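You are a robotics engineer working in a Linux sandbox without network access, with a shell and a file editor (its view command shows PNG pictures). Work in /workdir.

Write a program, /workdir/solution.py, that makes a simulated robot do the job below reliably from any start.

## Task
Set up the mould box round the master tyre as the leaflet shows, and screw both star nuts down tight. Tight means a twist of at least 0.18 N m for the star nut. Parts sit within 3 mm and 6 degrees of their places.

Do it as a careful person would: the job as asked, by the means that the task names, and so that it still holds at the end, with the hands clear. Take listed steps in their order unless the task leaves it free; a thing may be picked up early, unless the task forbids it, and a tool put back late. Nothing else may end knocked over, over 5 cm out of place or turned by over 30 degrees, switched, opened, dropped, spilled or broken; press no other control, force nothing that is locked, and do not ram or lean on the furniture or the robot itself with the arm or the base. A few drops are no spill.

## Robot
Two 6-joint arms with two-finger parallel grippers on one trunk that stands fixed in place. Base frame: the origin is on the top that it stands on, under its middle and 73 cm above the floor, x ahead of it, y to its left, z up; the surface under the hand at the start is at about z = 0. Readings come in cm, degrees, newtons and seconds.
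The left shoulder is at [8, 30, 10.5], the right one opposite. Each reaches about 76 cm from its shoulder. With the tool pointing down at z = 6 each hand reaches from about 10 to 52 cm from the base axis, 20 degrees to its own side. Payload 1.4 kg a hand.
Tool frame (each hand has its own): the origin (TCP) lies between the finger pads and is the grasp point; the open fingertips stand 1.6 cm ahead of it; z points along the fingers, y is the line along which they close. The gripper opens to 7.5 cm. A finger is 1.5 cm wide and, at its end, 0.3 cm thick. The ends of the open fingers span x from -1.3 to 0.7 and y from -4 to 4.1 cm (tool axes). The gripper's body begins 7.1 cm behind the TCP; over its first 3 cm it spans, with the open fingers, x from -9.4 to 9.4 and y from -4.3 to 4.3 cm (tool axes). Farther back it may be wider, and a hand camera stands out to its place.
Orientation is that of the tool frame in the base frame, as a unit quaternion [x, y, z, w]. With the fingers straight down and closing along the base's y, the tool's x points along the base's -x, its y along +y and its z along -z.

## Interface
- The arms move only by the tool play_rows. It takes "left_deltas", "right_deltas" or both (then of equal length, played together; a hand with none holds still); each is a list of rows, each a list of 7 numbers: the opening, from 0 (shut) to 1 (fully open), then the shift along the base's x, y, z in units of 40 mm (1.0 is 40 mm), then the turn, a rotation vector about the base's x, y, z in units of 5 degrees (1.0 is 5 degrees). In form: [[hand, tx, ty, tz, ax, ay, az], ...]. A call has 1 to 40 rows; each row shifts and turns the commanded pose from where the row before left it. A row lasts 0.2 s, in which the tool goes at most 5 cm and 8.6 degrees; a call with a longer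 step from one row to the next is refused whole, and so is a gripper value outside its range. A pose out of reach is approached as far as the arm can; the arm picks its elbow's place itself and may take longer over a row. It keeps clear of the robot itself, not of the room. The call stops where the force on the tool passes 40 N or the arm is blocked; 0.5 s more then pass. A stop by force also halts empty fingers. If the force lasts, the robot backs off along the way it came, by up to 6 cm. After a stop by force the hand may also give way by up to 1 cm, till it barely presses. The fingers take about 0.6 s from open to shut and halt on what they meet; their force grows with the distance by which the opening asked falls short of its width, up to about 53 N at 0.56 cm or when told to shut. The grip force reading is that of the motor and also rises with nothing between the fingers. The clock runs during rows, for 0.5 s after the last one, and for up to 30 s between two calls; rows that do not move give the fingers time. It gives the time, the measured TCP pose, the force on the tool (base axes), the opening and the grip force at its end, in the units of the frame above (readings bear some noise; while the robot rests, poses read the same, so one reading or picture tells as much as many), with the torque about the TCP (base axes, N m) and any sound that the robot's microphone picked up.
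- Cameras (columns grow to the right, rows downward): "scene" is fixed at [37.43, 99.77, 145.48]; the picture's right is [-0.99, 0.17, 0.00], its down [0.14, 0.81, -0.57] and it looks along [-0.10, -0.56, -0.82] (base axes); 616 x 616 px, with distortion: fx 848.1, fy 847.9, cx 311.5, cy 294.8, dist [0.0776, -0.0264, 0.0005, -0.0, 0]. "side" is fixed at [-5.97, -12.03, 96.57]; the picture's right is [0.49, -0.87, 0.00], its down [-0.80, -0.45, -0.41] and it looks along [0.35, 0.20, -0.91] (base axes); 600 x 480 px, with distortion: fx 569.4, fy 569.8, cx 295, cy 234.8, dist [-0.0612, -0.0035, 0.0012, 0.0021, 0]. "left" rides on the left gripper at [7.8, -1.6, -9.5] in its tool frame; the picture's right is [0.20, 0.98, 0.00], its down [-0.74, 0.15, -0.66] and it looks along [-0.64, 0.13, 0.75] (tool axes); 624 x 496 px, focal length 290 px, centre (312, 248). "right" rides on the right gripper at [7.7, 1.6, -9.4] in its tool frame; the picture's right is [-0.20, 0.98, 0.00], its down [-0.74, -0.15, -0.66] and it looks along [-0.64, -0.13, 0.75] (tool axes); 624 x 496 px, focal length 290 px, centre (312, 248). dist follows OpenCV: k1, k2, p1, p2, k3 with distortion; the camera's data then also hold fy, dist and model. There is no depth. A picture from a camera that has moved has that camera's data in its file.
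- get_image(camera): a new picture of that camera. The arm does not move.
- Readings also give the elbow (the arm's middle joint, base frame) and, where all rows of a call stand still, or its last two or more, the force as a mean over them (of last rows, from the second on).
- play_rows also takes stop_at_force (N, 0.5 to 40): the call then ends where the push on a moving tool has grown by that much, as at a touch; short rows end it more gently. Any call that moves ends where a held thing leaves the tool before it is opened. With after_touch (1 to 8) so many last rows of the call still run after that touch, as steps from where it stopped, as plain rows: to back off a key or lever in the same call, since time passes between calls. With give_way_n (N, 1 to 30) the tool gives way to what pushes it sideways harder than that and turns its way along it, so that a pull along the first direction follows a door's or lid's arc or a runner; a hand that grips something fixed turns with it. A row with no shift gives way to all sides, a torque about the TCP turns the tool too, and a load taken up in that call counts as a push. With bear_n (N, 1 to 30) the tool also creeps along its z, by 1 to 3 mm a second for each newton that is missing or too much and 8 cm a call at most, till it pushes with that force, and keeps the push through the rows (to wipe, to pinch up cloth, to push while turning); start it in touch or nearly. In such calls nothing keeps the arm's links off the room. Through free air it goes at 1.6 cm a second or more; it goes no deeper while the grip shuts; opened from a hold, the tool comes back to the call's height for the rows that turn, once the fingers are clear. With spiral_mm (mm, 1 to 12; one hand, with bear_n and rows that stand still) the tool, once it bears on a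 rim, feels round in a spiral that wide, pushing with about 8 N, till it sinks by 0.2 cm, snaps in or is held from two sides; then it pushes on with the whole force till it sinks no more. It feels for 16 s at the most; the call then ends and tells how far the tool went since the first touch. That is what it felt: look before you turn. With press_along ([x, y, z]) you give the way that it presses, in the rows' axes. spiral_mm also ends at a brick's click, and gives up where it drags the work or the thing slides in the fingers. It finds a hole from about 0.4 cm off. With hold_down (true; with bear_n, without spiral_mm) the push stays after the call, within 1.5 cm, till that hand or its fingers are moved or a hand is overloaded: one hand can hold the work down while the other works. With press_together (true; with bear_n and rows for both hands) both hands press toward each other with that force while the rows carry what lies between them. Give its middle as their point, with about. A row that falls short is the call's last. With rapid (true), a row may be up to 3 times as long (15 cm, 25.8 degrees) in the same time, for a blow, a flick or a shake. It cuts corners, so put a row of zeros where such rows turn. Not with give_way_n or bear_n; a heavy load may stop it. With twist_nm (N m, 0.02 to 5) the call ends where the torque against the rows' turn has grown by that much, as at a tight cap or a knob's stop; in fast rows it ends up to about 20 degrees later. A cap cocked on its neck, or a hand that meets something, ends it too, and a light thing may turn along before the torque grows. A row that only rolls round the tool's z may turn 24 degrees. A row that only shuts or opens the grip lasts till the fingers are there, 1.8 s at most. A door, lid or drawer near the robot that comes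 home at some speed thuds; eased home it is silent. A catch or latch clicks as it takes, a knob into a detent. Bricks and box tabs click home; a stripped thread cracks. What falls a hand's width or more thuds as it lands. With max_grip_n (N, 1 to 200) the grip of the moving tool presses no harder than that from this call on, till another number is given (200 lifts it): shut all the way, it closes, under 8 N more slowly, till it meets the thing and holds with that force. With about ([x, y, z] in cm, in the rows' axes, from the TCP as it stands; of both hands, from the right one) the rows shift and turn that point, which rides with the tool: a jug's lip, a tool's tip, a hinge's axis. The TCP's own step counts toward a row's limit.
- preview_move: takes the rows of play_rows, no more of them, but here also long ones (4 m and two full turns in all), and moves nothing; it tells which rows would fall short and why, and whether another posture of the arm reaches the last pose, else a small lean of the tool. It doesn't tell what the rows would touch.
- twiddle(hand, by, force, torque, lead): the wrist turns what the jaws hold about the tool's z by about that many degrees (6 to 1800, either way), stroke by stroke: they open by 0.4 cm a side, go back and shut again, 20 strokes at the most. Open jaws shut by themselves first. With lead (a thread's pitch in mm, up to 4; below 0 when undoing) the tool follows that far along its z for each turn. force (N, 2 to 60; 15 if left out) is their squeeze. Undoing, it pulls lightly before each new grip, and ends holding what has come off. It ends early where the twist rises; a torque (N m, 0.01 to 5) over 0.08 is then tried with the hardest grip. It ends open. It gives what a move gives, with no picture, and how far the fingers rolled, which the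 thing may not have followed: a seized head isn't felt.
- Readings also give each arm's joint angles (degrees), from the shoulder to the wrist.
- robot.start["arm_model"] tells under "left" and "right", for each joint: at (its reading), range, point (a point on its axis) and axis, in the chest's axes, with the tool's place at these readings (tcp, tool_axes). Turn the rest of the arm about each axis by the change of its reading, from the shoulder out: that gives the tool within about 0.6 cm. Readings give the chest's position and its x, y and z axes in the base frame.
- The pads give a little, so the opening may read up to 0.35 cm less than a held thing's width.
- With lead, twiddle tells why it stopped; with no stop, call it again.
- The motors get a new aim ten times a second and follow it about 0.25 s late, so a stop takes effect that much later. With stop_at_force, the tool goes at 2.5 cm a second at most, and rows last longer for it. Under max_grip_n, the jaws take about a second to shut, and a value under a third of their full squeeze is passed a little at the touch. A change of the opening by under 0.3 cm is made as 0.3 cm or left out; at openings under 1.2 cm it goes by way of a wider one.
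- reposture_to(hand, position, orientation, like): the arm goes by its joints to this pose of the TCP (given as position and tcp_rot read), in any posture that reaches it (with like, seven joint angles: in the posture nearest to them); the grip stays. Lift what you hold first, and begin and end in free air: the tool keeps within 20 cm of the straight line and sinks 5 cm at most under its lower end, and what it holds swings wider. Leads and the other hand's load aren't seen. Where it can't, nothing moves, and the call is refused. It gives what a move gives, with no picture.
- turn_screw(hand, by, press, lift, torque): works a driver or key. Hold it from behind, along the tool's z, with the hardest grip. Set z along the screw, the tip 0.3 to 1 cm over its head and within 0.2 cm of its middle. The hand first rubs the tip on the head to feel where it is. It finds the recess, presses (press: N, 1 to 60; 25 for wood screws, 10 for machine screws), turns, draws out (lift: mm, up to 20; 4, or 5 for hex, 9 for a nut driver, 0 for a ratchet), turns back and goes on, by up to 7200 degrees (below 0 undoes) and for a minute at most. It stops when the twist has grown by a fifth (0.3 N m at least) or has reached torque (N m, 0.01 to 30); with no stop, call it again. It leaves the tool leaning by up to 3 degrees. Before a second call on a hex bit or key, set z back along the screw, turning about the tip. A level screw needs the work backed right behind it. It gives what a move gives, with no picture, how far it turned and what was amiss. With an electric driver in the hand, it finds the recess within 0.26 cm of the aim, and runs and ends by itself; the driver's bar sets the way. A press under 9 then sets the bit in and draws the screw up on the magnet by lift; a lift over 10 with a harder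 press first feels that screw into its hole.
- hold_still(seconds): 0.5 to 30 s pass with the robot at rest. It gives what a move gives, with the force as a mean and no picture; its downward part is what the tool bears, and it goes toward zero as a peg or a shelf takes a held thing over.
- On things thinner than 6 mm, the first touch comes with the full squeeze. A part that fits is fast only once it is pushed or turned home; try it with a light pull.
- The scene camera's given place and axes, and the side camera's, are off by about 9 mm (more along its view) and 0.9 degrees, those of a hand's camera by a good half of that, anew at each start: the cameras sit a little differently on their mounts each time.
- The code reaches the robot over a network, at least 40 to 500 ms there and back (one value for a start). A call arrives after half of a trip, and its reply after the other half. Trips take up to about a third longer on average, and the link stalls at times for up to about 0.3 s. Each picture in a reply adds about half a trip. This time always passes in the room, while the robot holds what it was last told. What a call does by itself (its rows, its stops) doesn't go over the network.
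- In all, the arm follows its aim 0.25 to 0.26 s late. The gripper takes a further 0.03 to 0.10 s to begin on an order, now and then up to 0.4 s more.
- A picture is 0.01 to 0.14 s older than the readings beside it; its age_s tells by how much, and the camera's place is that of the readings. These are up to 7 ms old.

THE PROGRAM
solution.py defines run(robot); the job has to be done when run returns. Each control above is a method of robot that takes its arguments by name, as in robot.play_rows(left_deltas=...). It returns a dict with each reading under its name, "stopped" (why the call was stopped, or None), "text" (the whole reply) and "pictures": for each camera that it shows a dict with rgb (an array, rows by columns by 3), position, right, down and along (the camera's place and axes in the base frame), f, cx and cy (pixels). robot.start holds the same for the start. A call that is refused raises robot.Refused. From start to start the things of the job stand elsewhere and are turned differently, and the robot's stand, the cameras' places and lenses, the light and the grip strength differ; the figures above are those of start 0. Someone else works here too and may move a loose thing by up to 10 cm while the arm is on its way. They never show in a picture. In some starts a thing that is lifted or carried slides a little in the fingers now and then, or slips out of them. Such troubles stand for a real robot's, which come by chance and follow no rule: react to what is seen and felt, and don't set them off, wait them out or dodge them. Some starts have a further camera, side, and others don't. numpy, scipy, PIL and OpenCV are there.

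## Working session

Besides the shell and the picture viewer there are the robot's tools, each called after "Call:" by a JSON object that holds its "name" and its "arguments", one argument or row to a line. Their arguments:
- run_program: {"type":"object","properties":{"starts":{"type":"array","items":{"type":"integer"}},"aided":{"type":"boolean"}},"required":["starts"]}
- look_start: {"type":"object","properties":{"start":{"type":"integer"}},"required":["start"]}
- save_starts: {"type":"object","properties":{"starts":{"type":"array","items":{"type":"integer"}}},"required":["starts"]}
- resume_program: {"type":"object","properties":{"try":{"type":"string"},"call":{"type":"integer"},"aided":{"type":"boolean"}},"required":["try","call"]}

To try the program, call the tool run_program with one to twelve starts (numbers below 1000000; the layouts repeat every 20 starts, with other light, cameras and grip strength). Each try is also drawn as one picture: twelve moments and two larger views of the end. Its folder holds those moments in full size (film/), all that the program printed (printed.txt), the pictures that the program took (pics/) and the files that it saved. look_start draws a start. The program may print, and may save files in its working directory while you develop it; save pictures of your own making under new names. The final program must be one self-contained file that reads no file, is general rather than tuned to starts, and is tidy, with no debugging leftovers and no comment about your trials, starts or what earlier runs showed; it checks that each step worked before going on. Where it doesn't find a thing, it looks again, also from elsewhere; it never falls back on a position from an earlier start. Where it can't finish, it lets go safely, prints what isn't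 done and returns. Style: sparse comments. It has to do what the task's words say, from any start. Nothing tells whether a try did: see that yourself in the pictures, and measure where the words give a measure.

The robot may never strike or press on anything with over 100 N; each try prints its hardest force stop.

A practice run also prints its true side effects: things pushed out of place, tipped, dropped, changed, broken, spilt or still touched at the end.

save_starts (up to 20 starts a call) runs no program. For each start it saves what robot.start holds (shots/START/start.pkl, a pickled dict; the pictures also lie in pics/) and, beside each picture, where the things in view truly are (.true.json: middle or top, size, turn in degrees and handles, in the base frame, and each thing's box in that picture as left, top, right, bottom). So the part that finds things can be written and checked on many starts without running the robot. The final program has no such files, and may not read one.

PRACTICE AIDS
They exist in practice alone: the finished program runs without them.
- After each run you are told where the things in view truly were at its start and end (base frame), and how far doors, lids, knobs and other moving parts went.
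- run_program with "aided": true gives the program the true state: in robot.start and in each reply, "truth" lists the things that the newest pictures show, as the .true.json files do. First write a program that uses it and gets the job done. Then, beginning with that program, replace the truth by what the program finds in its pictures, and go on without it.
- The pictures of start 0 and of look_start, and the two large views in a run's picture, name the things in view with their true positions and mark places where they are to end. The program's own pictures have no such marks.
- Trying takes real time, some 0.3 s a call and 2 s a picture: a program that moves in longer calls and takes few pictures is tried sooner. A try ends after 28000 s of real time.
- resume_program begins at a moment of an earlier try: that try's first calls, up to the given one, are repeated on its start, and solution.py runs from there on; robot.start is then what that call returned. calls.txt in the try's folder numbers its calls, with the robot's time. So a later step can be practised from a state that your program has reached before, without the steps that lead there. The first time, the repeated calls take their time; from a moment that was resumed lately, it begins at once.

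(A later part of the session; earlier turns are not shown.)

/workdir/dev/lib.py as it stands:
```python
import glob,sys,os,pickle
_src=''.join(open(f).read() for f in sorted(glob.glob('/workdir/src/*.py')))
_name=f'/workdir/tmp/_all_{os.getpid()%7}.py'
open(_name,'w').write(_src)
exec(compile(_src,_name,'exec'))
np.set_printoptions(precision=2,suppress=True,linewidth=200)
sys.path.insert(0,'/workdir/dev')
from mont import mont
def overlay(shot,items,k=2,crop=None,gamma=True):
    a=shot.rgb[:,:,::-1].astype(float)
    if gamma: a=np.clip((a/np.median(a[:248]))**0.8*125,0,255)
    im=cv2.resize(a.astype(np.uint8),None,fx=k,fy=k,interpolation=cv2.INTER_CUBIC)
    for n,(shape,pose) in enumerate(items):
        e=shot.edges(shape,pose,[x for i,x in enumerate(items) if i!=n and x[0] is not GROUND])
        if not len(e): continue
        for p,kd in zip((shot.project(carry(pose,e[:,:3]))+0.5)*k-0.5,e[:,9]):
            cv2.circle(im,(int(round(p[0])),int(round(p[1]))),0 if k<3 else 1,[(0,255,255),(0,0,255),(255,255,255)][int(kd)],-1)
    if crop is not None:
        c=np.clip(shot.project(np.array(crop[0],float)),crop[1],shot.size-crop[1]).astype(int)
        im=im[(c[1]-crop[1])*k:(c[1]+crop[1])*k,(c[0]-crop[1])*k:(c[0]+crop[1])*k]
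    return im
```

```bash
cd /workdir; cat src/40_arm.py src/50_plan.py
```

```text
# ---------------------------------------------------------------- an arm

FULL_OPENING = 7.5
EYES = {1: nudge([7.76, -1.626, -9.415, -34.376, -27.923, 74.707]),
        -1: nudge([7.775, 1.615, -9.396, -29.458, -36.265, 96.805])}
FOLDED = np.array([0.0, -20, 105, 78, 90, 0])
BASE, JOINTS, EYE, PASSING = slice(0, 6), slice(6, 12), slice(12, 18), slice(18, 24)
PASSING_DOUBT = spread(0.07, 0.07, 0.07, 0.16, 0.16, 0.16)


class Arm:
    """Its state holds the errors of base, joints and hand camera, and a passing one of the tool."""

    def __init__(self, robot, name):
        self.robot, self.name, self.side = robot, name, 1 if name == 'left' else -1
        self.state = np.r_[-34.0, -5.0, np.zeros(22)]
        self.doubt = spread(5, 9, 0.7, 0.7, 0.7, 2, 0.7, 0.7, 1, 2, 2, 2, 0.32, 0.33, 0.62, 0.35, 0.35, 0.35, *[0] * 6)
        self.doubt[PASSING, PASSING] = PASSING_DOUBT
        self.opening, self.reading, self.load, self.other = FULL_OPENING, None, None, None
        self.home, self.parked, self.mat, self.grip_width = FOLDED, False, None, 0.0
        self.note(robot.start)
        self.aim = self.reading

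    def note(self, reply):
        """Takes over the readings of a reply."""
        rot = Rotation.from_quat(reply[self.name + '_tcp_rot']).as_matrix()
        before, self.reading = self.reading, frame(rot, reply[self.name + '_position'])
        self.joints = solve_joints(self.side, self.reading)
        if np.isnan(self.joints).any():
            self.joints = np.delete(reply[self.name + '_joint angles'], 2)
        self.width, self.torque = reply[self.name + '_gripper_width'], reply[self.name + '_wrist_torque']
        if before is not None:
            far, angle = apart(before, self.reading)
            kept = np.ones(24)
            kept[PASSING] = np.exp(-min(far + angle / 2, 0.15) - far / 12 - angle / 25)
            self.state, self.doubt = self.state * kept, self.doubt * np.outer(kept, kept)
            self.doubt[PASSING, PASSING] += (1 - kept[-1] ** 2) * PASSING_DOUBT

    def tool_at(self, joints, state=None):
        state = self.state if state is None else state
        return nudge(state[BASE]) @ links(self.side, joints + state[JOINTS])[-1] @ nudge(state[PASSING])

    def joints_for(self, tool):
        joints = solve_joints(self.side, inv(self.base) @ tool @ inv(nudge(self.state[PASSING])))
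        return joints - self.state[JOINTS]

    def room(self, tool):
        return joint_room(self.joints_for(tool))

    @property
    def tool(self):
        return self.tool_at(self.joints)

    @property
    def base(self):
        return nudge(self.state[BASE])

    @property
    def eye(self):
        return EYES[self.side] @ nudge(self.state[EYE])

    def camera_at(self, state):
        return self.tool_at(self.joints, state) @ EYES[self.side] @ nudge(state[EYE])

    def held(self, tool):
        return [(self.load.shape, tool @ self.load.in_hand)] if self.load else []

    def body(self, tool=None, width=None):
        """The gripper and what it holds."""
        tool = self.tool if tool is None else tool
        return gripper(self.side, tool, self.width if width is None else width) + self.held(tool)

    def limbs(self, joints=None):
        frames = links(self.side, self.joints if joints is None else joints)
        return [(limb, self.base @ pose) for limb, pose in zip(LIMBS, frames)]

    def whole(self, joints=None):
        joints = self.joints if joints is None else joints
        return self.body(self.tool_at(joints)) + self.limbs(joints)

    def blockers(self):
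        """What the robot itself puts in the view of the hand's camera."""
        other = self.other
        return [*fingers(self.tool, self.width), (RAIL, self.tool), *gripper(other.side, other.tool, other.width), *other.limbs()]

    def elbow_room(self, joints, others):
        """The room between this arm and itself, the walls and the pieces of the other arm."""
        palm, limbs = (PALMS[self.side], self.tool_at(joints)), self.limbs(joints)
        return min(gap([palm], [limbs[0], (MOUNTS, self.base)], 2.0), gap([palm, *limbs], [(ROOM, STILL)], 2.0),
                   gap([palm, *limbs[1:]], others, 4.0) - 2)

    def fits(self, tool, margin):
        """Whether the arm has room at a pose while the other one is parked."""
        return self.elbow_room(self.joints_for(tool), self.other.whole(self.other.home)) > margin

    # Calibration

    def picture(self):
        shot = Shot(self.robot.get_image(camera=self.name)['pictures'][self.name], self.eye, [])
        self.renew(shot)
        return shot

    def absorb(self, slope, fit):
        """Updates the state from a fit whose step depends on it by the slope."""
        gain = self.doubt @ slope.T @ np.linalg.inv(fit.doubt)
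        self.state = self.state + gain @ fit.step
        self.doubt = self.doubt + gain @ (fit.left - fit.doubt) @ gain.T

    def find_fingers(self, shot):
        """Calibrates the camera's place on the hand from the fingers' outline."""
        slope = -np.eye(24)[EYE]
        shot.camera, shot.blockers = self.eye, []
        fit = Fit(make_jaws(self.width), np.eye(4), self.eye, slope @ self.doubt @ slope.T, [shot])
        fit.solve(5000 if self.doubt[EYE, EYE][2, 2] > 0.05 else 0, 8, (12, 9, 6, 4, 3, 2, 1.5))
        if fit.share > 0.7:
            fit.left = np.linalg.inv(0.3 * np.linalg.inv(fit.left) + 0.7 * np.linalg.inv(fit.doubt))
            self.absorb(slope, fit)
        self.renew(shot)
        return fit.share > 0.7

    def renew(self, shot):
        shot.camera, shot.blockers = self.tool @ self.eye, self.blockers()
        shot.blockers += self.held(self.tool) + self.other.held(self.other.tool)

    def find_board(self, shot, board, things):
        """Calibrates the arm from what the picture shows of the board."""
        slope = np.array([offset(inv(self.camera_at(self.state + 0.01 * e)) @ shot.camera) for e in np.eye(24)]).T / 0.01
        for widening in (0, 30):
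            wider = self.doubt.copy()
            wider[PASSING, PASSING] += widening * PASSING_DOUBT
            doubt = slope @ wider @ slope.T
            vague = np.sqrt(np.trace(doubt[:3, :3]) + 0.12 * np.trace(doubt[3:, 3:]))
            fit = Fit(board, STILL, shot.camera, doubt, [shot], things)
            if vague > 4:
                fit.solve(30000, 12, (9, 7, 5, 3.5, 2.5, 2, 1.5, 1.5))
            elif vague > 0.5:
                fit.solve(int(4000 * vague), 4 + vague, (9, 7, 5, 4, 3, 2.5, 2, 1.5))
            else:
                fit.solve(0, reaches=(6, 4, 3, 2.5, 2, 1.5))
            certain = fit.share > 0.65 and fit.found > (120 if vague > 1 else 60)
            shot.located = fit.strain < 40 and (certain or vague < 0.5 and fit.judged < 25 and fit.found > 50)
            if shot.located or vague > 2:
                break
        if shot.located:
            fit.left = np.linalg.inv(0.4 * np.linalg.inv(fit.left) + 0.6 * np.linalg.inv(fit.doubt))
            camera, self.doubt = inv(fit.pose) @ shot.camera, wider
            self.absorb(slope, fit)
            gain = self.doubt @ slope.T @ np.linalg.inv(slope @ self.doubt @ slope.T)
            for _ in range(2):
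                self.state += gain @ offset(inv(camera) @ self.camera_at(self.state))
            self.renew(shot)
            colour = shot.mat_colour([(board, STILL), *things])
            self.mat = self.mat if colour is None else colour
        shot.mat = self.mat
        shot.fit, shot.vague = fit, vague
        return shot.located

    # Motion

    def play(self, poses, **options):
        """Takes the aim of the tool's reading through the poses; tells why it was stopped, if it was."""
        rows, self.parked = [], False
        for pose in poses:
            spin = Rotation.from_matrix(pose[:3, :3] @ self.aim[:3, :3].T).as_rotvec(degrees=True)
            step = (pose - self.aim)[:3, 3]
            count = int(max(np.linalg.norm(step) / 4.5, np.linalg.norm(spin) / 8.3)) + 1
            rows += [np.r_[self.opening / FULL_OPENING, step / 4 / count, spin / 5 / count].tolist()] * count
            self.aim = pose
        for first in range(0, len(rows), 40):
            reply = self.robot.play_rows(**{self.name + '_deltas': rows[first:first + 40]}, **options)
            self.note(reply)
            self.other.note(reply)
            if reply['stopped']:
                self.aim = self.reading
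            if self.load and self.width < 0.5 * self.grip_width:
                part, self.load = self.load, None
                part.pose = self.tool @ part.in_hand
                part.lose()
                raise Trouble(f'the {part.kind.name} left the fingers')
            if reply['stopped']:
                return reply['stopped']
        return None

    def follow(self, poses):
        stopped = self.play(poses)
        if stopped:
            raise Trouble(stopped)

    def reading_for(self, tool):
        joints = self.joints_for(tool)
        if joint_room(joints) < -1:
            raise Trouble('a pose is out of reach')
        return links(self.side, joints)[-1]

    @property
    def aimed(self):
        return self.tool_at(solve_joints(self.side, self.aim))

    def slide(self, tool, pace=1.0, free=True):
        """Moves in a straight line by pace cm a row. In free air this also makes up for the arm's lag."""
        self.aim = self.reading if free else self.aim
        start = self.aimed
        far, angle = apart(start, tool)
        count = max(1, int(np.ceil(max(far / pace, angle / min(6, 4 * pace)))))
        self.follow([self.reading_for(blend(start, tool, (i + 1) / count)) for i in range(count)])

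    def steer(self, tool, point, step, gain=0.65):
        """Shifts the aim by a step and takes up part of the error of a point in the tool across that step."""
        miss = carry(tool, point) - carry(self.tool, point)
        miss -= unit(step) * (miss @ unit(step))
        spin = nudge(np.r_[0, 0, 0, 0.75 * gain * offset(tool @ inv(self.tool))[3:]])
        self.follow([self.reading_for(shift(*(step + gain * miss)) @ about(carry(self.aimed, point), spin) @ self.aimed)])

    def close_in(self, tool, point=(0, 0, 0), up=UP, within=0.07, stride=0.2):
        """Comes down on a pose in free air, in steps that each correct the last one."""
        self.aim = self.reading
        for _ in range(12):
            miss = carry(self.tool, point) - carry(tool, point)
            height = miss @ up
            true = np.linalg.norm(miss - height * up) < within and apart(self.tool, tool)[1] < 6 * within
            if true and abs(height) < 0.12 or (self.tool - self.aimed)[:3, 3] @ up > 0.55:
                break
            self.steer(tool, point, -up * (np.clip(0.8 * height, -stride, stride) + 1e-4))

    def sweep(self, corners):
        """The joint angles on straight lines through the corners, about 2.5 cm apart."""
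        path = []
        for a, b in zip(corners, corners[1:]):
            far, angle = apart(links(self.side, a)[-1], links(self.side, b)[-1])
            count = int(max(abs(b - a).max() / 5, far / 2.5, angle / 6)) + 1
            path += [a + (b - a) * (i + 1) / count for i in range(count)]
        return path

    def raised(self, joints, height):
        return np.clip(self.joints_for(shift(z=height) @ self.tool_at(joints)), JOINT_LOW + 1, JOINT_HIGH - 1)

    def route(self, goal, things):
        """A path of joint angles that keeps clear of the things."""
        others = self.other.whole()

        def clearance(joints):
            return min(gap(self.body(self.tool_at(joints)), things + others, 2.0), self.elbow_room(joints, others))

        ends = [(self.tool_at(joints), clearance(joints)) for joints in (self.joints, goal)]

        def is_clear(joints, margin):
            tool = self.tool_at(joints)
            return clearance(joints) > min(margin, *(free - 0.25 + 0.05 * apart(tool, end)[0] for end, free in ends))

        for margin, detour in itertools.product((1.9, 0.7), ([], [np.r_[(self.joints[0] + goal[0]) / 2, FOLDED[1:]]])):
            for heights in sorted(itertools.product((0, 3, 6, 10, 15), repeat=2), key=sum):
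                first, last = ([self.raised(end, h)] if h else [] for end, h in zip((self.joints, goal), heights))
                if not np.isnan(first + last).any():
                    path = self.sweep([self.joints, *first, *detour, *last, goal])
                    between = [(a + b) / 2 for a, b in zip([self.joints, *path], path)]
                    if all(is_clear(joints, margin) for joints in path + between):
                        return path
        raise NoWay('no free way for the arm')

    def travel(self, goal, things):
        """Goes to a pose, or to joint angles, round the things."""
        goal = self.joints_for(goal) if goal.ndim == 2 else goal
        if joint_room(goal) < 0:
            raise Trouble('a pose is out of reach')
        self.aim = self.reading
        self.follow([links(self.side, joints)[-1] for joints in self.route(goal, things)])
        if apart(self.tool, self.tool_at(goal))[0] > 2.5:
            raise Trouble('the arm did not get there')

    def set_opening(self, width, **options):
        self.opening = float(np.clip(width, 0, FULL_OPENING))
        self.play([self.aim], **options)


# ---------------------------------------------------------------- choosing arm, grasp and stopovers

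Move = collections.namedtuple('Move', 'arm grasp start seat end')
LEAST_GAPE, STOPOVER_COST = 0.7, 6.0


def way_out(tool):
    """The most upward direction in which the fingers slide off what lies between them."""
    return unit(UP - tool[:3, 1] * tool[2, 1])


def finger_room(arm, tool, width, things):
    return min(gap(gripper(arm.side, shift(*height * way_out(tool)) @ tool, width), things, 1.0) for height in (0, 1.2, 3))


class Planner:
    """Finds the cheapest chain of moves that brings a part to a seat.

    Costs are first guessed for all grasps at once, then checked for those that the best chain uses.
    """

    def __init__(self, arms, part, things):
        self.arms, self.part, self.grasps = arms, part, list(part.kind.grasps)
        self.things = [(shape, shift(z=-0.3) if shape is GROUND else pose) for shape, pose in things]
        self.holder = next((arm for arm in arms if arm.load is part), None)
        if self.holder:
            self.grasps.append(Grasp(inv(part.in_hand), self.holder.grip_width + 0.05, 0))
        self.costs, self.checked = {}, set()

    def guess(self, seat):
        tools = seat.variants[:, None] @ np.array([grasp.pose for grasp in self.grasps])
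        lean, slant = np.degrees(np.arccos(np.clip(-tools[..., 2, 2], -1, 1))), abs(tools[..., 2, 1])
        cost = (lean / 30) ** 2 + 8 * slant ** 2 + [grasp.cost / 2 for grasp in self.grasps]
        cost[seat.resting:] += 1
        widths = np.broadcast_to([grasp.width + LEAST_GAPE for grasp in self.grasps], cost.shape)
        costs = np.full((len(tools), len(self.arms), len(self.grasps)), np.inf)
        usable = np.nonzero((lean < 66) & (slant < 0.6))
        tools, cost, widths = tools[usable], cost[usable], widths[usable]
        fingers = np.hstack([carry_all(tools, FINGERS[s].corners) + (s * widths / 2)[:, None, None] * tools[:, None, :3, 1]
                             for s in (1, -1)])
        cost[(fingers[..., 2] - ground_under(fingers)).min(1, initial=1) < -0.12] = np.inf
        for i, arm in enumerate(self.arms):
            room = np.minimum(arm.room(tools), arm.room(shift(z=max((2.5, *seat.gates)) + 1.8) @ tools))
            palm = carry_all(tools, PALMS[arm.side].corners)
            free = (room > 2.5) & ((palm[..., 2] - ground_under(palm)).min(1, initial=1) > 0.4)
            failed = sum(4 * np.exp(-np.square((tools - tool) * (3, 3, 3, 0.5)).sum((1, 2)))
                         for who, tool in self.part.failures if who is arm)
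            costs[usable[0], i, usable[1]] = np.where(free, cost + failed + 6 / np.maximum(room, 1), np.inf)
        return costs

    def check(self, arm, grasp, pose):
        tool = pose @ grasp.pose
        room = finger_room(arm, tool, grasp.width + LEAST_GAPE, self.things)
        if room < 0.04 or not arm.fits(tool, 0.5):
            return np.inf
        if gap(gripper(arm.side, tool, grasp.width + 0.5), [(self.part.shape, pose)], 0.1) < 0.03:
            return np.inf
        return 0.3 / room - 0.3

    def best_chain(self, seats, put, take):
        """The cost and the legs (seat, arm, grasp), taking and putting in turn, from seats[0] to seats[1]."""
        holding, lying = [put[1]], []
        for _ in range(3 if len(seats) > 2 else 0):
            lying.append((take[2:] + holding[-1]).min((1, 2)) + STOPOVER_COST)
            holding.append(np.minimum(put[1], (put[2:] + lying[-1][:, None, None]).min(0)))
        legs, here, total = [], 0, (take[0] + holding[-1]).min()
        while here != 1 and total < np.inf:
            onward = holding.pop()
            arm, grasp = np.unravel_index((take[here] + onward).argmin(), onward.shape)
            legs.append((here, arm, grasp))
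            here = 1 if onward[arm, grasp] == put[1, arm, grasp] else 2 + (put[2:, arm, grasp] + lying.pop()).argmin()
            legs.append((here, arm, grasp))
        return total, legs

    def search(self, seats, limit):
        costs = [self.costs[seat] if seat in self.costs else self.costs.setdefault(seat, self.guess(seat)) for seat in seats]
        put = np.array([cost.min(0) for cost in costs])
        take = np.array([cost[:seat.resting].min(0) for seat, cost in zip(seats, costs)])
        if self.holder:
            take[0], take[:, :, -1] = np.inf, np.inf
            take[0, self.arms.index(self.holder), -1] = 0
        for _ in range(4000):
            total, legs = self.best_chain(seats, put, take)
            if total >= limit:
                break
            poses = []
            for leg, (i, arm, grasp) in enumerate(legs):
                seat, cost = seats[i], costs[i][:, arm, grasp]
                variant = cost[:len(cost) if leg % 2 else seat.resting].argmin()
                poses.append(seat.variants[variant])
                if (seat, variant, arm, grasp) not in self.checked and (leg or not self.holder):
                    self.checked.add((seat, variant, arm, grasp))
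                    extra = self.check(self.arms[arm], self.grasps[grasp], poses[-1])
                    cost[variant] += extra
                    put[i, arm, grasp] = cost.min()
                    take[i, arm, grasp] = max(take[i, arm, grasp], cost[:seat.resting].min())
                    if extra > 0.02:
                        break
            else:
                return Move(self.arms[legs[0][1]], self.grasps[legs[0][2]], poses[0], seats[legs[1][0]], poses[1])
        return None

    def first_move(self, goal, stopovers=list):
        seats = [Seat(self.part.kind, self.part.pose), goal]
        move = self.search(seats, 1.5 * STOPOVER_COST) or self.search(seats + stopovers(), 80)
        if move is None:
            raise Trouble(f'no way to move the {self.part.kind.name}')
        return move
```

```bash
cd /workdir; cat src/60_bench.py
```

```text
# ---------------------------------------------------------------- the bench and what lies on it

LOOKOUTS = [(-10, -22), (9, -24), (-10, 20), (9, 24), (-8, -38), (12, -38), (-12, 0), (8, 0), (-8, 38), (12, 38),
            (19, -28), (19, 28), (-18, -14), (-18, 14), (2, -46), (2, 46)]
SLOTS = {kind: [shift(x, y, MAT_TOP) @ turn('z', 90) for x in RACK_SLOTS]
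         for kind, y in ((LONGS.name, LONG_RACK_Y), (SHORTS.name, SHORT_RACK_Y))}
UPRIGHT = shift(z=WALL_HEIGHT / 2)


class Bench:
    """Knows where things are, and moves the arms to look at them."""

    def __init__(self, robot):
        self.robot, self.arms = robot, [Arm(robot, 'left'), Arm(robot, 'right')]
        self.arms[0].other, self.arms[1].other = self.arms[::-1]
        self.parts = [Part(kind) for kind in (TYRES, BARS, NUTS, NUTS)]
        self.parts += [Part(kind, slot @ UPRIGHT) for kind in (LONGS, SHORTS) for slot in SLOTS[kind.name]]
        self.leaflet = [(LEAFLET, shift(16.2, y)) for y in (-7, 7)]
        self.plate, self.board = STILL, BOARD

    def lying(self, but=None):
        return [(part.shape, part.pose) for part in self.parts
                if part.pose is not None and part.in_hand is None and part is not but]

    def around(self, but=None):
        return [(self.board, STILL), *self.lying(but)]

    def obstacles(self, but=None):
        return [*self.around(but), (GROUND, STILL), (SUPPLIES, STILL), *self.leaflet]

    def go(self, arm, goal):
        if not arm.other.parked:
            self.park(arm.other)
        arm.travel(goal, self.obstacles() + [(MOUNTS, arm.base)])

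    def park(self, arm):
        arm.travel(arm.home, self.obstacles() + [(MOUNTS, arm.base)])
        arm.parked = True

    def look(self, arm):
        shot = arm.picture()
        arm.find_board(shot, self.board, self.lying())
        return shot

    def observe(self, point, distance, earlier=(), arms=None):
        """Takes a picture of a point, from another side than the earlier pictures."""
        views = list(itertools.product(range(0, 360, 15), (-15, 0, 15, 30, 45)))
        tools = np.array([shift(*point) @ pointing(yaw, lean) @ shift(z=-distance) for yaw, lean in views])
        options = []
        for arm in arms or [arm for arm in self.arms if not arm.load]:
            room, eyes = arm.room(tools), (tools @ arm.eye)[:, :3, 3]
            cost = (np.array(views)[:, 1] / 25) ** 2 + 12 / np.maximum(room, 1) + arm.parked
            cost += np.square(arm.joints_for(tools) - arm.joints).sum(1) / 120 ** 2
            cost += sum(5 * np.exp(-np.square(eyes - shot.camera[:3, 3]).sum(1) / 80) for shot in earlier)
            options += [(cost[i], arm, tools[i]) for i in np.flatnonzero(room > 4)]
        for _, arm, tool in sorted(options, key=lambda option: option[0]):
            if gap(arm.body(tool, FULL_OPENING), self.obstacles(), 2.0) > 1.9 and arm.fits(tool, 1.9):
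                arm.opening = FULL_OPENING
                with contextlib.suppress(NoWay):
                    self.go(arm, tool)
                    return self.look(arm)
        return None

    def post_watcher(self, holder, goal):
        """Brings the other hand's camera to face a held wall, which the holder's own sees only edge on."""
        arm, here = holder.other, holder.tool @ holder.load.in_hand
        views = np.array(list(itertools.product(range(0, 360, 20), range(-30, 61, 15), range(-60, 61, 15), (13, 17))))
        point = (here[:3, 3] + goal[:3, 3]) / 2
        tools = np.array([shift(*point) @ pointing(yaw, lean) @ turn('x', sway) @ shift(z=-far) for yaw, lean, sway, far in views])
        room, sights = arm.room(tools), (tools @ arm.eye)[:, :3, 3] - point
        facing, height = abs(unit(sights) @ here[:3, 1]), unit(sights)[:, 2]
        cost = 10 * (0.8 - facing) ** 2 + 10 * (0.55 - height) ** 2 + np.linalg.norm(sights, axis=1) / 10 + 8 / np.maximum(room, 1)
        others = holder.whole() + holder.whole(holder.joints_for(goal @ inv(holder.load.in_hand)))
        arm.opening, things = FULL_OPENING, self.obstacles()
        for i in sorted(np.flatnonzero((room > 4) & (facing > 0.35) & (height > 0.3)), key=cost.__getitem__)[:600]:
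            body = arm.body(tools[i], FULL_OPENING)
            if gap(body, things, 2.0) > 1.9 and gap(body, others, 3.0) > 2.9 and arm.elbow_room(arm.joints_for(tools[i]), others) > 1.9:
                with contextlib.suppress(NoWay):
                    return arm.travel(tools[i], things + [(MOUNTS, arm.base)])
        return None

    def calibrate(self):
        """Finds the cameras' places on the hands and the board's place before each arm."""
        for arm in self.arms:
            arm.find_fingers(Shot(self.robot.start['pictures'][arm.name], arm.eye, []))
            arm.slide(shift(-3, 0, 3) @ arm.tool, 2)
        first, shots = self.arms[0], []
        for arm, (y, yaw) in itertools.product(self.arms * 2, ((12, -15), (6, -40), (18, -30), (2, -10))):
            self.go(arm, arm.base @ shift(25, y * arm.side, 18) @ pointing(yaw * arm.side, 5))
            if self.look(arm).located:
                first = arm
                break
        else:
            raise Trouble('the board was not found')
        first.other.state[BASE] = first.state[BASE]
        first.other.doubt[BASE, BASE] = spread(1, 1, 0.7, 0.7, 0.7, 2)
        for arm in (first, first.other):
            seen = []
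            while sum(shot.located for shot in seen) < 3:
                shot = self.observe((-2, 3 * arm.side, PLATE_TOP), 14, seen, [arm])
                if shot is None or len(seen) > 8:
                    raise Trouble(f'the {arm.name} arm could not be calibrated')
                seen.append(shot)
            arm.find_fingers(arm.picture())
            homes = (np.r_[heading, FOLDED[1:]] for heading in range(-35, 0, 5))
            arm.home = next((home for home in homes if gap(arm.whole(home), [(ROOM, STILL)]) > 3), FOLDED)
            shots += [shot for shot in seen if shot.located]
        return shots

    def find_leaflet(self, shots):
        fits = [Fit(LEAFLET, shift(16.6, y), shift(16.6, y), spread(0.5, 1, 0.05, 0.05, 0.3, 1.5), shots, self.around())
                .solve(0, reaches=(12, 8, 5, 3, 2)) for y in range(-8, 9, 2)]
        best = max(fits, key=lambda fit: fit.found)
        if best.share > 0.3:
            self.leaflet = [(LEAFLET, best.pose)]

    def blobs(self, shot, kind):
        scenery = [*self.leaflet, (SUPPLIES, STILL), *((MOUNTS, arm.base) for arm in self.arms)]
        return [] if shot is None or shot.mat is None else find_blobs(shot, kind, scenery, self.lying())

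    def identify(self, part, blob):
        """Has a closer look at a blob and takes it for the part if the part's shape fits."""
        close = self.blobs(self.observe(blob.where, 5 + part.shape.radius, [blob.shot]), part.kind)
        close = [other for other in close if np.linalg.norm(other.where - blob.where) < 2 + 0.7 * part.shape.radius]
        if close:
            nearest = min(close, key=lambda other: np.linalg.norm(other.where - blob.where))
            fit = fit_blobs(part.kind, [blob, nearest], self.around())
            if fit.share > 0.5 and fit.found > 35:
                part.pose = fit.pose

    def search(self, wanted, lookouts, rounds=1):
        """Looks from one place after another until the wanted parts are found; gives the pictures."""
        shots = []
        for _ in range(rounds):
            tried = []
            for x, y in lookouts:
                if all(part.pose is not None for part in wanted):
                    return shots
                shot = self.observe((x, y, MAT_TOP), 16, shots)
                shots += [shot] if shot else []
                for part in self.parts:
                    for blob in self.blobs(shot, part.kind) if part.pose is None else []:
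                        if part.pose is None and all(kind is not part.kind or np.linalg.norm(where - blob.where) > 2
                                                     for kind, where in tried):
                            tried.append((part.kind, blob.where))
                            self.identify(part, blob)
        return shots

    def survey(self):
        shots = self.calibrate() + self.search(self.parts, LOOKOUTS[:10])
        self.find_leaflet([shot for shot in shots if shot.located])

    def find(self, part):
        near = np.zeros(2) if part.last_seen is None else part.last_seen[:2]
        self.search([part], sorted([near, *LOOKOUTS], key=lambda spot: np.linalg.norm(spot - near)), 2)
        if part.pose is None:
            raise Trouble(f'the {part.kind.name} was not found')

    def locate(self, part, shot):
        """Brings a lying part's pose up to date; tells whether it is still about there."""
        guesses = levelled(part.kind, part.pose), part.pose
        doubts = (0.3, 0.3, 0.08, 0.3, 0.3, 12 / part.shape.radius), (0.4, 0.4, 0.3, 5, 5, 15 / part.shape.radius)
        if apart(*guesses)[1] > 8:
            guesses, doubts = (part.pose, part.pose), ((0.2, 0.2, 0.15, 2, 2, 3), doubts[1])
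        fit = refit(part.shape, guesses, shift(*part.pose[:3, 3]), doubts, [shot], self.around(part))
        if fit.share > 0.4 and fit.found > 25:
            part.pose = fit.pose
        return part.pose is fit.pose

    def check_hold(self, arm):
        """Looks how the held part sits in the fingers, with the other hand's camera too if that is watching."""
        part, shots = arm.load, []
        for viewer in [arm] if arm.other.parked else [arm.other, arm]:
            shots.append(self.look(viewer))
            shots[-1].blockers = viewer.blockers()
        sure = 0.05 * len(shots)
        doubts = (sure, 0.03, sure, 0.25, 6 * sure, 0.4), (0.4, 0.03, 0.4, 0.25, 7, 0.4)
        fit = refit(part.shape, [arm.tool @ part.clamped(part.in_hand)] * 2, arm.tool, doubts, shots, self.around())
        if fit.share > 0.4:
            part.in_hand = inv(arm.tool) @ fit.pose

    def follow_plate(self, shots):
        """Measures the base plate against the mat; gives how it has moved, if it has."""
        views = []
        for shot in shots:
            doubt = spread(0.25, 0.25, 0.25, 0.5, 0.5, 0.5)
            fit = Fit(MAT, STILL, shot.camera, doubt, [shot], [(PLATE, self.plate), *self.lying()]).solve(reaches=(7, 4, 4, 3, 2, 1.5))
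            views.append(copy.copy(shot))
            views[-1].camera = inv(fit.pose) @ shot.camera
        fit = Fit(PLATE, self.plate, self.plate, spread(0.7, 0.7, 0.01, 0.01, 0.01, 5), views, self.lying()).solve(3000, 6)
        far, angle = apart(self.plate, fit.pose)
        if fit.share < 0.6 or far < 0.12 and angle < 0.6:
            return None
        move = fit.pose @ inv(self.plate)
        self.plate, self.board = fit.pose, make_board(fit.pose)
        return move

    def stopovers(self, part):
        """Places where the part can be put down to be taken again."""
        kind, radius = part.kind, part.shape.radius
        if kind.name in SLOTS:
            on_end = shift(z=part.shape.corners[:, 0].max()) @ ON_END
            poses = [slot @ on_end for slots in SLOTS.values() for slot in slots] + [slot @ UPRIGHT for slot in SLOTS[kind.name]]
            return [Seat(kind, pose, (RACK_TOP - MAT_TOP,)) for pose in poses if gap([(part.shape, pose)], self.lying(part)) > 1]
        ways = {TYRES.name: [STILL], BARS.name: [turn('z', angle) for angle in range(0, 180, 45)]}.get(
            kind.name, [turn('z', angle) for angle in (0, 20, 40)] + [turn('z', angle) @ ON_END for angle in range(0, 360, 30)])
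        seats, spots = [], []
        for x, y in sorted(itertools.product(range(-12, 13, 2), range(-34, 35, 2)), key=lambda spot: np.hypot(spot[0] + 4, spot[1])):
            if len(spots) < 12 and all(np.hypot(x - a, y - b) > 5 for a, b in spots):
                poses = [shift(x, y, MAT_TOP - carry(way, part.shape.corners)[:, 2].min()) @ way for way in ways]
                free = (pose for pose in poses[:4] if gap([(part.shape, pose)], self.around(part), 2.7) > (2.6 if radius < 3 else 1))
                poses = poses if kind is NUTS and next(free, None) is not None else list(free) * (kind is not NUTS)
                spots += [(x, y)] if poses else []
                seats += [Seat(kind, pose, tilts=(20, -20) if radius < 3 else ()) for pose in poses]
        return seats
```

```bash
cd /workdir; cat src/70_job.py; cat dev/trace_.py dev/rep.py
```

```text
# ---------------------------------------------------------------- the job

GRIP, HARD_GRIP = 30, 50
NUT_SEAT, PILOT = GROOVE_FLOOR + WALL_HEIGHT + BAR_THICK + 0.8, 0.7
PITCH, TWIST, LEAST_TWIST = 0.1, 0.3, 0.22
RETRIES = [(0, 0), (0, 0), (0.14, 0), (-0.14, 0), (0, 0.13), (0, -0.13)]


class Job(Bench):

    def __init__(self, robot):
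        super().__init__(robot)
        wall, groove = shift(z=GROOVE_FLOOR) @ UPRIGHT, PLATE_TOP - GROOVE_FLOOR
        self.stages = [
            [Seat(TYRES, shift(z=COLLAR_TOP + 0.85), (PIN_TOP - COLLAR_TOP,))],
            [Seat(LONGS, shift(x) @ wall @ turn('z', 90), (groove,)) for x in (GROOVE_X, -GROOVE_X)],
            [Seat(SHORTS, shift(y=y) @ wall, (WALL_HEIGHT, groove)) for y in (GROOVE_Y, -GROOVE_Y)],
            [Seat(BARS, wall @ UPRIGHT @ turn('z', 90), (STUD_TOP - GROOVE_FLOOR - WALL_HEIGHT,))],
            [Seat(NUTS, shift(0, y, STUD_TOP + 0.8 - PILOT), (PILOT,), (0, 20, 40)) for y in (STUD_Y, -STUD_Y)]]
        self.seats = sum(self.stages, [])
        self.inspected, self.leaning, self.tight = set(), [], set()

    # Taking and placing

    def gape(self, arm, tool, width, choices):
        """The widest opening round a part that leaves the fingers about as much room as the narrowest."""
        things = [thing for thing in self.around() if gap([thing], [(FINGERS[1], tool)], 0.1) > 0 or thing[0] is self.board]
        rooms = [finger_room(arm, tool, width + gape, things) for gape in choices]
        return width + max(gape for gape, room in zip(choices, rooms) if room >= min(0.45, rooms[0] - 0.05))

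    def reach_round(self, arm, part, grasp):
        """Brings the open fingers round a lying part; tells whether it still lay as planned."""
        planned = part.pose
        tool = planned @ grasp.pose
        arm.opening = min(self.gape(arm, tool, grasp.width, (LEAST_GAPE, 1.1, 1.5, 2.0)), FULL_OPENING)
        for height in (4.2, 2.2):
            above = shift(*height * way_out(tool)) @ tool
            self.go(arm, above) if height > 4 else arm.slide(above)
            if not self.locate(part, self.look(arm)):
                part.lose()
                raise Trouble(f'the {part.kind.name} is not where it was')
            tool = part.pose @ grasp.pose
            if apart(planned, part.pose)[0] > 0.7 or apart(planned, part.pose)[1] > 10:
                return False
        arm.close_in(shift(*1.5 * way_out(tool)) @ tool, up=way_out(tool), within=0.15, stride=0.5)
        arm.close_in(tool, up=way_out(tool), within=0.1, stride=0.45)
        return True

    def withdraw(self, arm, opening):
        arm.slide(arm.tool, free=False)
        arm.set_opening(opening)
        arm.slide(shift(*3.5 * way_out(arm.tool)) @ arm.tool, 0.6, free=False)

    def take(self, part, move):
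        arm, grasp, part.pose = move.arm, move.grasp, move.start
        part.failures.append((arm, part.pose @ grasp.pose))
        if not self.reach_round(arm, part, grasp):
            part.failures.pop()
            return
        opening = arm.opening
        arm.set_opening(0, max_grip_n=GRIP)
        if abs(arm.width + 0.05 - grasp.width) > 0.35:
            self.withdraw(arm, opening)
            part.lose()
            raise Trouble(f'the fingers missed the {part.kind.name}')
        part.grasp = grasp
        part.in_hand = part.clamped(inv(arm.tool) @ part.pose)
        arm.load, arm.grip_width = part, arm.width
        part.failures.pop()
        arm.slide(shift(z=3.3) @ arm.tool, 0.6, free=False)
        self.check_hold(arm)

    def push(self, arm, pose, depth, gain):
        """Lowers the held part toward a pose until it is that high above it, or blocked; gives its height."""
        part = arm.load
        tool, foot = pose @ inv(part.in_hand), carry(inv(pose @ inv(part.in_hand)), self.foot(part, pose))
        for _ in range(40):
            height = (arm.tool - tool)[2, 3]
            if height < depth or (arm.tool - arm.aimed)[2, 3] > 0.55:
                break
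            arm.steer(tool, foot, -UP * np.clip(0.5 * (height - depth), 0.18, 0.4), gain)
        return height

    @staticmethod
    def foot(part, pose):
        return np.r_[pose[:2, 3], carry(pose, part.shape.corners)[:, 2].min()]

    def enter(self, arm, pose, gate):
        """Leads the held part into a guide; tells whether it went in."""
        part = arm.load
        for ahead, aside in RETRIES:
            self.check_hold(arm)
            sight = unit((arm.tool @ arm.eye)[:3, 2] * (1, 1, 0))
            aim = shift(*ahead * sight + aside * np.cross(UP, sight)) @ pose
            tool = aim @ inv(part.in_hand)
            arm.close_in(shift(z=gate + 0.3) @ tool, carry(inv(tool), self.foot(part, aim)))
            if self.push(arm, aim, gate - 0.35, 0.6) < gate - 0.3:
                return True
            arm.slide(shift(z=gate + 0.9) @ tool, 0.4, free=False)
        return False

    def place(self, move):
        arm, seat, pose, part = move.arm, move.seat, move.end, move.arm.load
        part.failures.append((arm, pose @ inv(part.in_hand)))
        top = max((0, *seat.gates))
        self.go(arm, shift(z=top + 1.8) @ pose @ inv(part.in_hand))
        if part.kind.name in SLOTS:
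            self.post_watcher(arm, pose)
        self.check_hold(arm)
        if apart(move.grasp.pose, inv(part.in_hand))[0] > 0.3 or apart(move.grasp.pose, inv(part.in_hand))[1] > 4:
            part.failures.pop()
            return
        arm.slide(shift(z=top + 0.9) @ pose @ inv(part.in_hand), 0.5)
        for gate in seat.gates:
            if self.push(arm, pose, gate + 0.9, 0.6) > gate + 1.1 or not self.enter(arm, pose, gate):
                break
        if self.push(arm, pose, -0.3, 0.4) > 0.3:
            arm.slide(shift(z=top + 1.5) @ pose @ inv(part.in_hand), 0.4, free=False)
            raise Trouble(f'the {part.kind.name} does not go into its place')
        self.let_go(arm)
        part.failures = []
        if seat in self.seats:
            seat.part, part.pose = part, pose
            self.inspected.clear()
        else:
            part.pose = levelled(part.kind, part.pose)

    def let_go(self, arm):
        part = arm.load
        opening = self.gape(arm, arm.tool, arm.grip_width + 0.05, (LEAST_GAPE, 1.1, 1.5))
        part.pose, part.in_hand, arm.load = arm.tool @ part.in_hand, None, None
        self.withdraw(arm, opening)

    def fill(self, seat):
        """Makes the next move toward filling a seat."""
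        spare = [part for part in self.parts if part.kind is seat.kind and all(part is not other.part for other in self.seats)]
        part = min(spare, key=lambda part: (part.in_hand is None, part.pose is None, len(part.failures)))
        if part.pose is None:
            self.find(part)
        move = Planner(self.arms, part, self.obstacles(part)).first_move(seat, lambda: self.stopovers(part))
        self.take(part, move) if part.in_hand is None else self.place(move)

    # Checking

    def inspect(self):
        """Looks from two sides whether the parts placed so far sit well."""
        shots = []
        while sum(shot.located for shot in shots) < 2:
            shot = self.observe(carry(self.plate, (0, 0, GROOVE_FLOOR + WALL_HEIGHT)), 10, shots)
            if shot is None or len(shots) > 7:
                raise Trouble('the box could not be inspected')
            shots.append(shot)
            move = self.follow_plate(shots[-2:]) if len(shots) > 1 else None
            if move is not None:
                for seat in self.seats:
                    seat.move(move)
                for shot in shots:
                    shot.located = False
        shots = [shot for shot in shots if shot.located]
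        self.leaning = []
        for seat in [seat for seat in self.seats if seat.part]:
            part, spin = seat.part, 15 if seat.kind is NUTS else 0.4
            guess = part.pose if seat.kind is NUTS else seat.pose
            doubts = (0.07, 0.07, 0.07, 0.4, 0.4, spin), (0.3, 0.3, 0.4, 5, 5, 2 + spin)
            fit = refit(part.shape, [guess] * 2, shift(*self.foot(part, guess)), doubts, shots, self.around(part))
            far, angle = seat.miss(fit.pose)
            self.inspected.add(seat)
            if seat.kind is NUTS:
                far, angle = np.linalg.norm((fit.pose - seat.pose)[:2, 3]), 0
            if fit.share < 0.35 or far > 0.45 or angle > 9 or seat.kind is not NUTS and fit.pose[2, 3] > guess[2, 3] + 0.25:
                seat.part = None
                self.tight.clear()
                part.pose = fit.pose
                if fit.share < 0.35:
                    part.lose()
            else:
                part.pose = fit.pose
                if seat.kind.name in SLOTS and angle > 2.5:
                    self.leaning.append(seat)

    def straighten(self, seat):
        """Sets a leaning wall upright by closing the fingers round its top."""
        part = seat.part
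        self.leaning.remove(seat)
        self.inspected.clear()
        part.pose = seat.pose
        move = Planner(self.arms, part, self.obstacles(part)).first_move(seat)
        arm, tool = move.arm, move.start @ move.grasp.pose
        arm.opening = opening = self.gape(arm, tool, move.grasp.width, (1.4, 1.8))
        self.go(arm, shift(z=2.5) @ tool)
        self.look(arm)
        arm.close_in(shift(z=1.7) @ tool, within=0.15, stride=0.5)
        arm.close_in(tool, within=0.07, stride=0.45)
        arm.set_opening(move.grasp.width + 0.1)
        self.withdraw(arm, opening)

    # Screwing

    def plan_strokes(self, seat):
        """The arm, the grasp and the falling angles of the longest stroke round a nut."""
        angles, things, options = np.arange(360, -361, -5), self.obstacles(seat.part), []
        for arm, lean in itertools.product(self.arms, (0, 10, 20)):
            grasp = pinches([(0, 0.3, 0)], [lean], 2.42, turn('z', 90))[0]
            tools = np.array([shift(*seat.pose[:2, 3], NUT_SEAT) @ turn('z', angle) @ grasp.pose for angle in angles])
            usable = np.minimum(arm.room(tools), arm.room(shift(z=3) @ tools)) > 4
            for i in np.flatnonzero(usable[:72]):
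                usable[i] = usable[i + 72] = gap([(PALMS[arm.side], tools[i])], things, 1.5) > 1 and arm.fits(tools[i], 1)
            runs = [angles[list(run)] for fine, run in itertools.groupby(range(len(angles)), usable.__getitem__) if fine]
            options += [(min(np.ptp(run), 200) - 3 * lean + arm.room(tools)[np.isin(angles, run)].mean(), arm, grasp, run)
                        for run in runs if np.ptp(run) >= 90]
        if not options:
            raise Trouble('no arm can turn the nut')
        return max(options, key=lambda option: option[0])[1:]

    def measure_nut(self, arm, seat):
        """Updates the height and the angle of a nut on its stud; gives how far it is above the bar."""
        part = seat.part
        for _ in range(2):
            fit = Fit(NUT, part.pose, part.pose, spread(0.04, 0.04, 0.12, 0.3, 0.3, 15), [self.look(arm)], self.around(part))
            if fit.solve(400).share > 0.4:
                angle = np.degrees(np.arctan2(fit.pose[1, 0], fit.pose[0, 0]))
                part.pose = shift(*seat.pose[:2, 3], fit.pose[2, 3]) @ turn('z', angle)
                return fit.pose[2, 3] - NUT_SEAT, angle
        self.inspected.clear()
        raise Trouble('the nut on the stud was not seen')

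    def twist(self, arm):
        """The torque against screwing in, as a mean of some readings."""
        readings = []
        for _ in range(4):
            arm.play([arm.aim])
            readings.append(arm.torque[2])
        return np.mean(readings)

    def screw(self, seat, tighten):
        """Turns a nut stroke by stroke, till it is close above the bar or till it is tight."""
        arm, grasp, angles = self.plan_strokes(seat)
        part, opening = seat.part, grasp.width + 1.8

        def tool_at(angle, rise=0.0):
            return shift(*part.pose[:3, 3] + rise * UP) @ turn('z', angle) @ grasp.pose

        def roll(first, last, step, rise=0.0):
            return [arm.reading_for(tool_at(angle, rise)) for angle in np.linspace(first, last, int(abs(last - first) / step) + 2)]

        arm.opening, here = opening, angles[0] - 30
        self.go(arm, tool_at(here, 2.5))
        self.measure_nut(arm, seat)
        arm.close_in(tool_at(here), within=0.2, stride=0.6)
        for _ in range(36):
            height, angle = self.measure_nut(arm, seat)
            if height < 0.13 and not tighten:
                break
            first = angles[0] - (angles[0] - angle) % 60
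            arm.follow(roll(here, first, 8))
            arm.close_in(tool_at(first), within=0.1)
            arm.set_opening(0, max_grip_n=HARD_GRIP if height < 0.25 else GRIP)
            if not 2.1 < arm.width < 2.8:
                self.inspected.clear()
                raise Trouble('the fingers missed the nut')
            last = max(angles[-1], first - 200)
            stopped = arm.play(roll(first, last, 8 if height > 0.2 else 3, -0.1), twist_nm=TWIST)
            here = first + (offset(inv(tool_at((first + last) / 2)) @ arm.tool)[3:] @ grasp.pose[2, :3] + (last - first) / 2)
            part.pose = shift(z=PITCH * (here - first) / 360) @ part.pose @ turn('z', here - first)
            print('stroke', round(height, 2), first, last, here, stopped, arm.torque, self.twist(arm) if stopped else '')
            arm.slide(arm.tool, free=False)
            arm.set_opening(opening)
            if stopped and height < 0.2:
                self.tight.add(seat)
                break
        else:
            raise Trouble('the nut does not come down')
        self.withdraw(arm, opening)

    # The order of work

    def next_step(self):
        """The next thing to do, or None when all is done."""
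        if self.leaning:
            return lambda: self.straighten(self.leaning[0])
        placed = {seat for seat in self.seats if seat.part}
        for stage in self.stages:
            empty = [seat for seat in stage if not seat.part]
            if empty:
                if len(empty) == len(stage) and placed - self.inspected:
                    return self.inspect
                return lambda: self.fill(empty[0])
        nuts = self.stages[-1]
        if len(self.tight) < 2:
            return lambda: (self.screw(nuts[0], False), self.screw(nuts[1], True), self.screw(nuts[0], True), self.screw(nuts[1], True))
        return self.inspect if placed - self.inspected else None

    def work(self):
        self.survey()
        troubles = 0
        for _ in range(120):
            step = self.next_step()
            if step is None:
                break
            try:
                step()
            except (Trouble, self.robot.Refused) as trouble:
                print('Trouble:', trouble)
                troubles += 1
                if troubles > 14:
                    break
        for arm in self.arms:
            self.park(arm)


def run(robot):
    Job(robot).work()
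import lib
from lib import *
import time,traceback,functools
T0=time.time()
class Rec:
    def __init__(s,r): s.r=r;s.start=r.start;s.Refused=r.Refused;s.n=0;s.t=0;s.log=[];s.truth=r.start.get('truth')
    def __getattr__(s,k):
        f=getattr(s.r,k)
        def g(**a):
            r=f(**a);s.n+=1;s.truth=r.get('truth',s.truth);s.t=r.get('time_s',s.t)
            s.log.append((k,a,{x:y for x,y in r.items() if x not in('pictures','truth')}))
            x=' | '.join(l for l in r['text'].split('\n') if not l.startswith(('left','right','chest','time_s','truth')))
            if k!='get_image' and x.strip(): print('   >>',s.n,x.replace('; the commanded pose is now the measured one','')[:200])
            return r
        return g
G=dict(shots=[],depth=0,fits=[])
def f2(v): return '('+' '.join('%.2f'%x for x in v)+')'
def ps(p): 
    if p is None: return 'None'
    return f2(p[:3,3])+' yaw%.0f tilt%.1f'%(np.degrees(np.arctan2(p[1,0],p[0,0])),np.degrees(np.arccos(np.clip(p[2,2],-1,1))))
def true(name,near):
    tr=G['rec'].truth
    if not tr: return ''
    if 'c' not in G:
        b=[t for t in tr if 'project board' in t['name']]
        if not b: return ''
        G['c']=np.array(b[0]['centre'])*(1,1,0)
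    t=[t for t in tr if name.split()[0] in t['name']]
    if not t: return 'TRUE?'
    t=min(t,key=lambda t:np.linalg.norm(np.array(t['centre'])-G['c']-near))
    return 'TRUE '+f2(np.array(t['centre'])-G['c']-((0,0,1.25*np.cos(np.radians(t['tilt']))) if name=='bar' else 0))+' yaw%.0f tilt%d'%(t['yaw'],t['tilt'])
def say(*a): print('%4d %4.0fs'%(G['rec'].n,G['rec'].t),' '*G['depth'],*a)
def wrap(owner,name,before=None,after=None):
    f=getattr(owner,name)
    def g(*a,**k):
        if before: say(name,before(*a,**k));G['depth']+=1
        t=time.time()
        try: r=f(*a,**k)
        finally:
            if before: G['depth']-=1
        if after:
            x=after(r,*a,**k)
            if x is not None: say(name+':',x,'[%.1fs]'%(time.time()-t) if time.time()-t>4 else '')
        return r
    setattr(owner,name,g)
def fs(f): return 'sh%.2f n%d'%(f.share,f.found)
def on_look(sh,job,a):
    f=sh.fit
    G['shots'].append(dict(pic=dict(rgb=cv2.imencode('.jpg',sh.rgb,[1,97])[1],f=sh.focal,cx=312,cy=248),camera=sh.camera,tool=a.tool,width=a.width,side=a.side,mat=sh.mat,leaflet=job.leaflet[0][1],n=G['rec'].n,
        parts=[(p.kind.name,p.pose if p.in_hand is None else a.tool@p.in_hand) for p in job.parts if p.pose is not None],truth=G['rec'].truth));sh.no=len(G['shots'])-1
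    if not sh.located or sh.vague>.6 or f.strain>20: return '#%d %s %s v%.2f %s st%.0f'%(sh.no,a.name,sh.located,sh.vague,fs(f),f.strain)
def restate(job,a=None):
    G['shots'][-1]['parts']=[(p.kind.name,p.pose if p.in_hand is None else a.tool@p.in_hand) for p in job.parts if p.pose is not None]
_refit=lib.refit
def refit2(shape,guesses,pivot,doubts,shots,things):
    old=Fit.solve;got=[]
    def solve(s,*a,**k): got.append(old(s,*a,**k));return got[-1]
    Fit.solve=solve
    try: r=_refit(shape,guesses,pivot,doubts,shots,things)
    finally: Fit.solve=old
    G['last']='#%s %s %s'%(','.join(str(s.no) for s in shots),'/'.join(fs(f) for f in got),'LOOSE' if r is not got[0] else '')+f2(r.step);G['fit']=r
    if len(shots)>1 and G.get('insp'): say('  ',[k.name for k in(TYRES,LONGS,SHORTS,BARS,NUTS) if k.shape is shape][0],G['last'].split('(')[0],ps(r.pose),true([k.name for k in(TYRES,LONGS,SHORTS,BARS,NUTS) if k.shape is shape][0],r.pose[:3,3]))
    return r
lib.refit=refit2
wrap(Bench,'look',None,on_look)
wrap(Bench,'calibrate',lambda j:'')
wrap(Bench,'find_leaflet',None,lambda r,j,s:ps(j.leaflet[0][1])+' n=%d '%len(j.leaflet)+true('leaflet',np.zeros(3)))
wrap(Bench,'find',lambda j,p:p.kind.name)
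wrap(lib,'fit_blobs',None,lambda f,k,b,t:'%s #%d,%d %s %s %s'%(k.name,b[0].shot.no,b[-1].shot.no,fs(f),ps(f.pose),true(k.name,f.pose[:3,3])))
wrap(Bench,'identify',None,lambda r,j,p,b:None if p.pose is not None else 'REJECT %s #%d %s'%(p.kind.name,b.shot.no,f2(b.where)))
wrap(Bench,'locate',None,lambda r,j,p,s:(restate(j),'%s %s %s %s'%(r,G['last'],ps(p.pose),true(p.kind.name,p.pose[:3,3])))[1])
wrap(Bench,'check_hold',None,lambda r,j,a:(restate(j,a),'%s %s %s'%(G['last'],ps(a.tool@a.load.in_hand),true(a.load.kind.name,a.tool[:3,3])))[1])
wrap(Planner,'first_move',None,lambda m,pl,*a:'%s %s w%.1f lean%.0f/%.0f -> %s checks%d'%(pl.part.kind.name,m.arm.name,m.grasp.width,*[np.degrees(np.arccos(np.clip(-(p@m.grasp.pose)[2,2],-1,1)))*np.sign(-(p@m.grasp.pose)[2,0]) for p in(m.start,m.end)],ps(m.end),len(pl.checked)))
wrap(Bench,'post_watcher',None,lambda r,j,h,g:'NONE' if h.other.parked else f2((h.other.tool@h.other.eye)[:3,3]-g[:3,3]))
wrap(Bench,'follow_plate',None,lambda r,j,s:None if r is None else 'MOVED '+f2(offset(j.plate))+true('base plate',np.zeros(3)))
import io
NAMES={id(v):k for k,v in vars(lib).items() if isinstance(v,(Shape,Kind)) or k=='STILL'}
class Pk(pickle.Pickler):
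    def persistent_id(s,o): return 'robot' if isinstance(o,Rec) else NAMES.get(id(o))
class Un(pickle.Unpickler):
    def persistent_load(s,k): return G['rec'] if k=='robot' else getattr(lib,k)
def checkpoint(job):
    b=io.BytesIO();Pk(b).dump(job);G.setdefault('ck',{})[G['rec'].n]=b.getvalue()
def restore(run,n):
    D=pickle.load(open(glob.glob(f'/workdir/runs/{run}*')[0]+'/log.pkl','rb'));G['c']=D['c'];G['rec'].n=n
    job=Un(io.BytesIO(D['ck'][n])).load()
    for a in job.arms: a.note(G['rec'].start);a.aim=a.reading
    job.survey=lambda:None
    return job
_ns=Job.next_step
def ns(job):
    if 'survey' not in vars(job): checkpoint(job)
    return _ns(job)
Job.next_step=ns
wrap(Job,'take',lambda j,p,m:p.kind.name)
wrap(Job,'place',lambda j,m:m.arm.load.kind.name)
wrap(Job,'push',None,lambda h,j,a,pose,d,g:None if h<d else 'stop at %.2f (want %.2f) err %s'%(h,d,f2(offset(inv(pose)@a.tool@a.load.in_hand))))
wrap(Job,'inspect',lambda j:G.update(insp=1) or '',lambda r,j:G.update(insp=0))
wrap(Job,'straighten',lambda j,s:ps(s.pose))
wrap(Job,'plan_strokes',None,lambda r,j,s:'%s lean%.0f %d..%d'%(r[0].name,np.degrees(np.arccos(np.clip(-r[1].pose[2,2],-1,1))),r[2][0],r[2][-1]))
wrap(Job,'screw',lambda j,s,*t:ps(s.pose)+str(t))
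wrap(Job,'measure_nut',None,lambda r,j,a,s:(restate(j),'#%d %.2f %.0f %s'%(len(G['shots'])-1,*r,true('nut',s.pose[:3,3])))[1])
def traced(robot,body=None):
    sys.stdout=open('log.txt','w',buffering=1)
    G['rec']=Rec(robot)
    try: (body or lib.run)(G['rec'])
    except Exception: traceback.print_exc(file=sys.stdout)
    finally:
        say('END real %.0fs'%(time.time()-T0))
        pickle.dump(dict(shots=G['shots'],log=G['rec'].log,c=G.get('c'),ck=G.get('ck')),open('log.pkl','wb'))
import glob
def rep(old,new,count=1):
    hits=[f for f in sorted(glob.glob('/workdir/src/*.py')) if old in open(f).read()]
    assert len(hits)==1,(len(hits),old)
    s=open(hits[0]).read()
    assert count==0 or s.count(old)==count,(s.count(old),old)
    open(hits[0],'w').write(s.replace(old,new))
def between(a,b,new):
    hits=[f for f in sorted(glob.glob('/workdir/src/*.py')) if a in open(f).read()]
    assert len(hits)==1,(len(hits),a)
    s=open(hits[0]).read();assert s.count(a)==1,a
    i=s.index(a);j=len(s) if b is None else s.index(b,i+1)
    open(hits[0],'w').write(s[:i]+new+s[j:])
```

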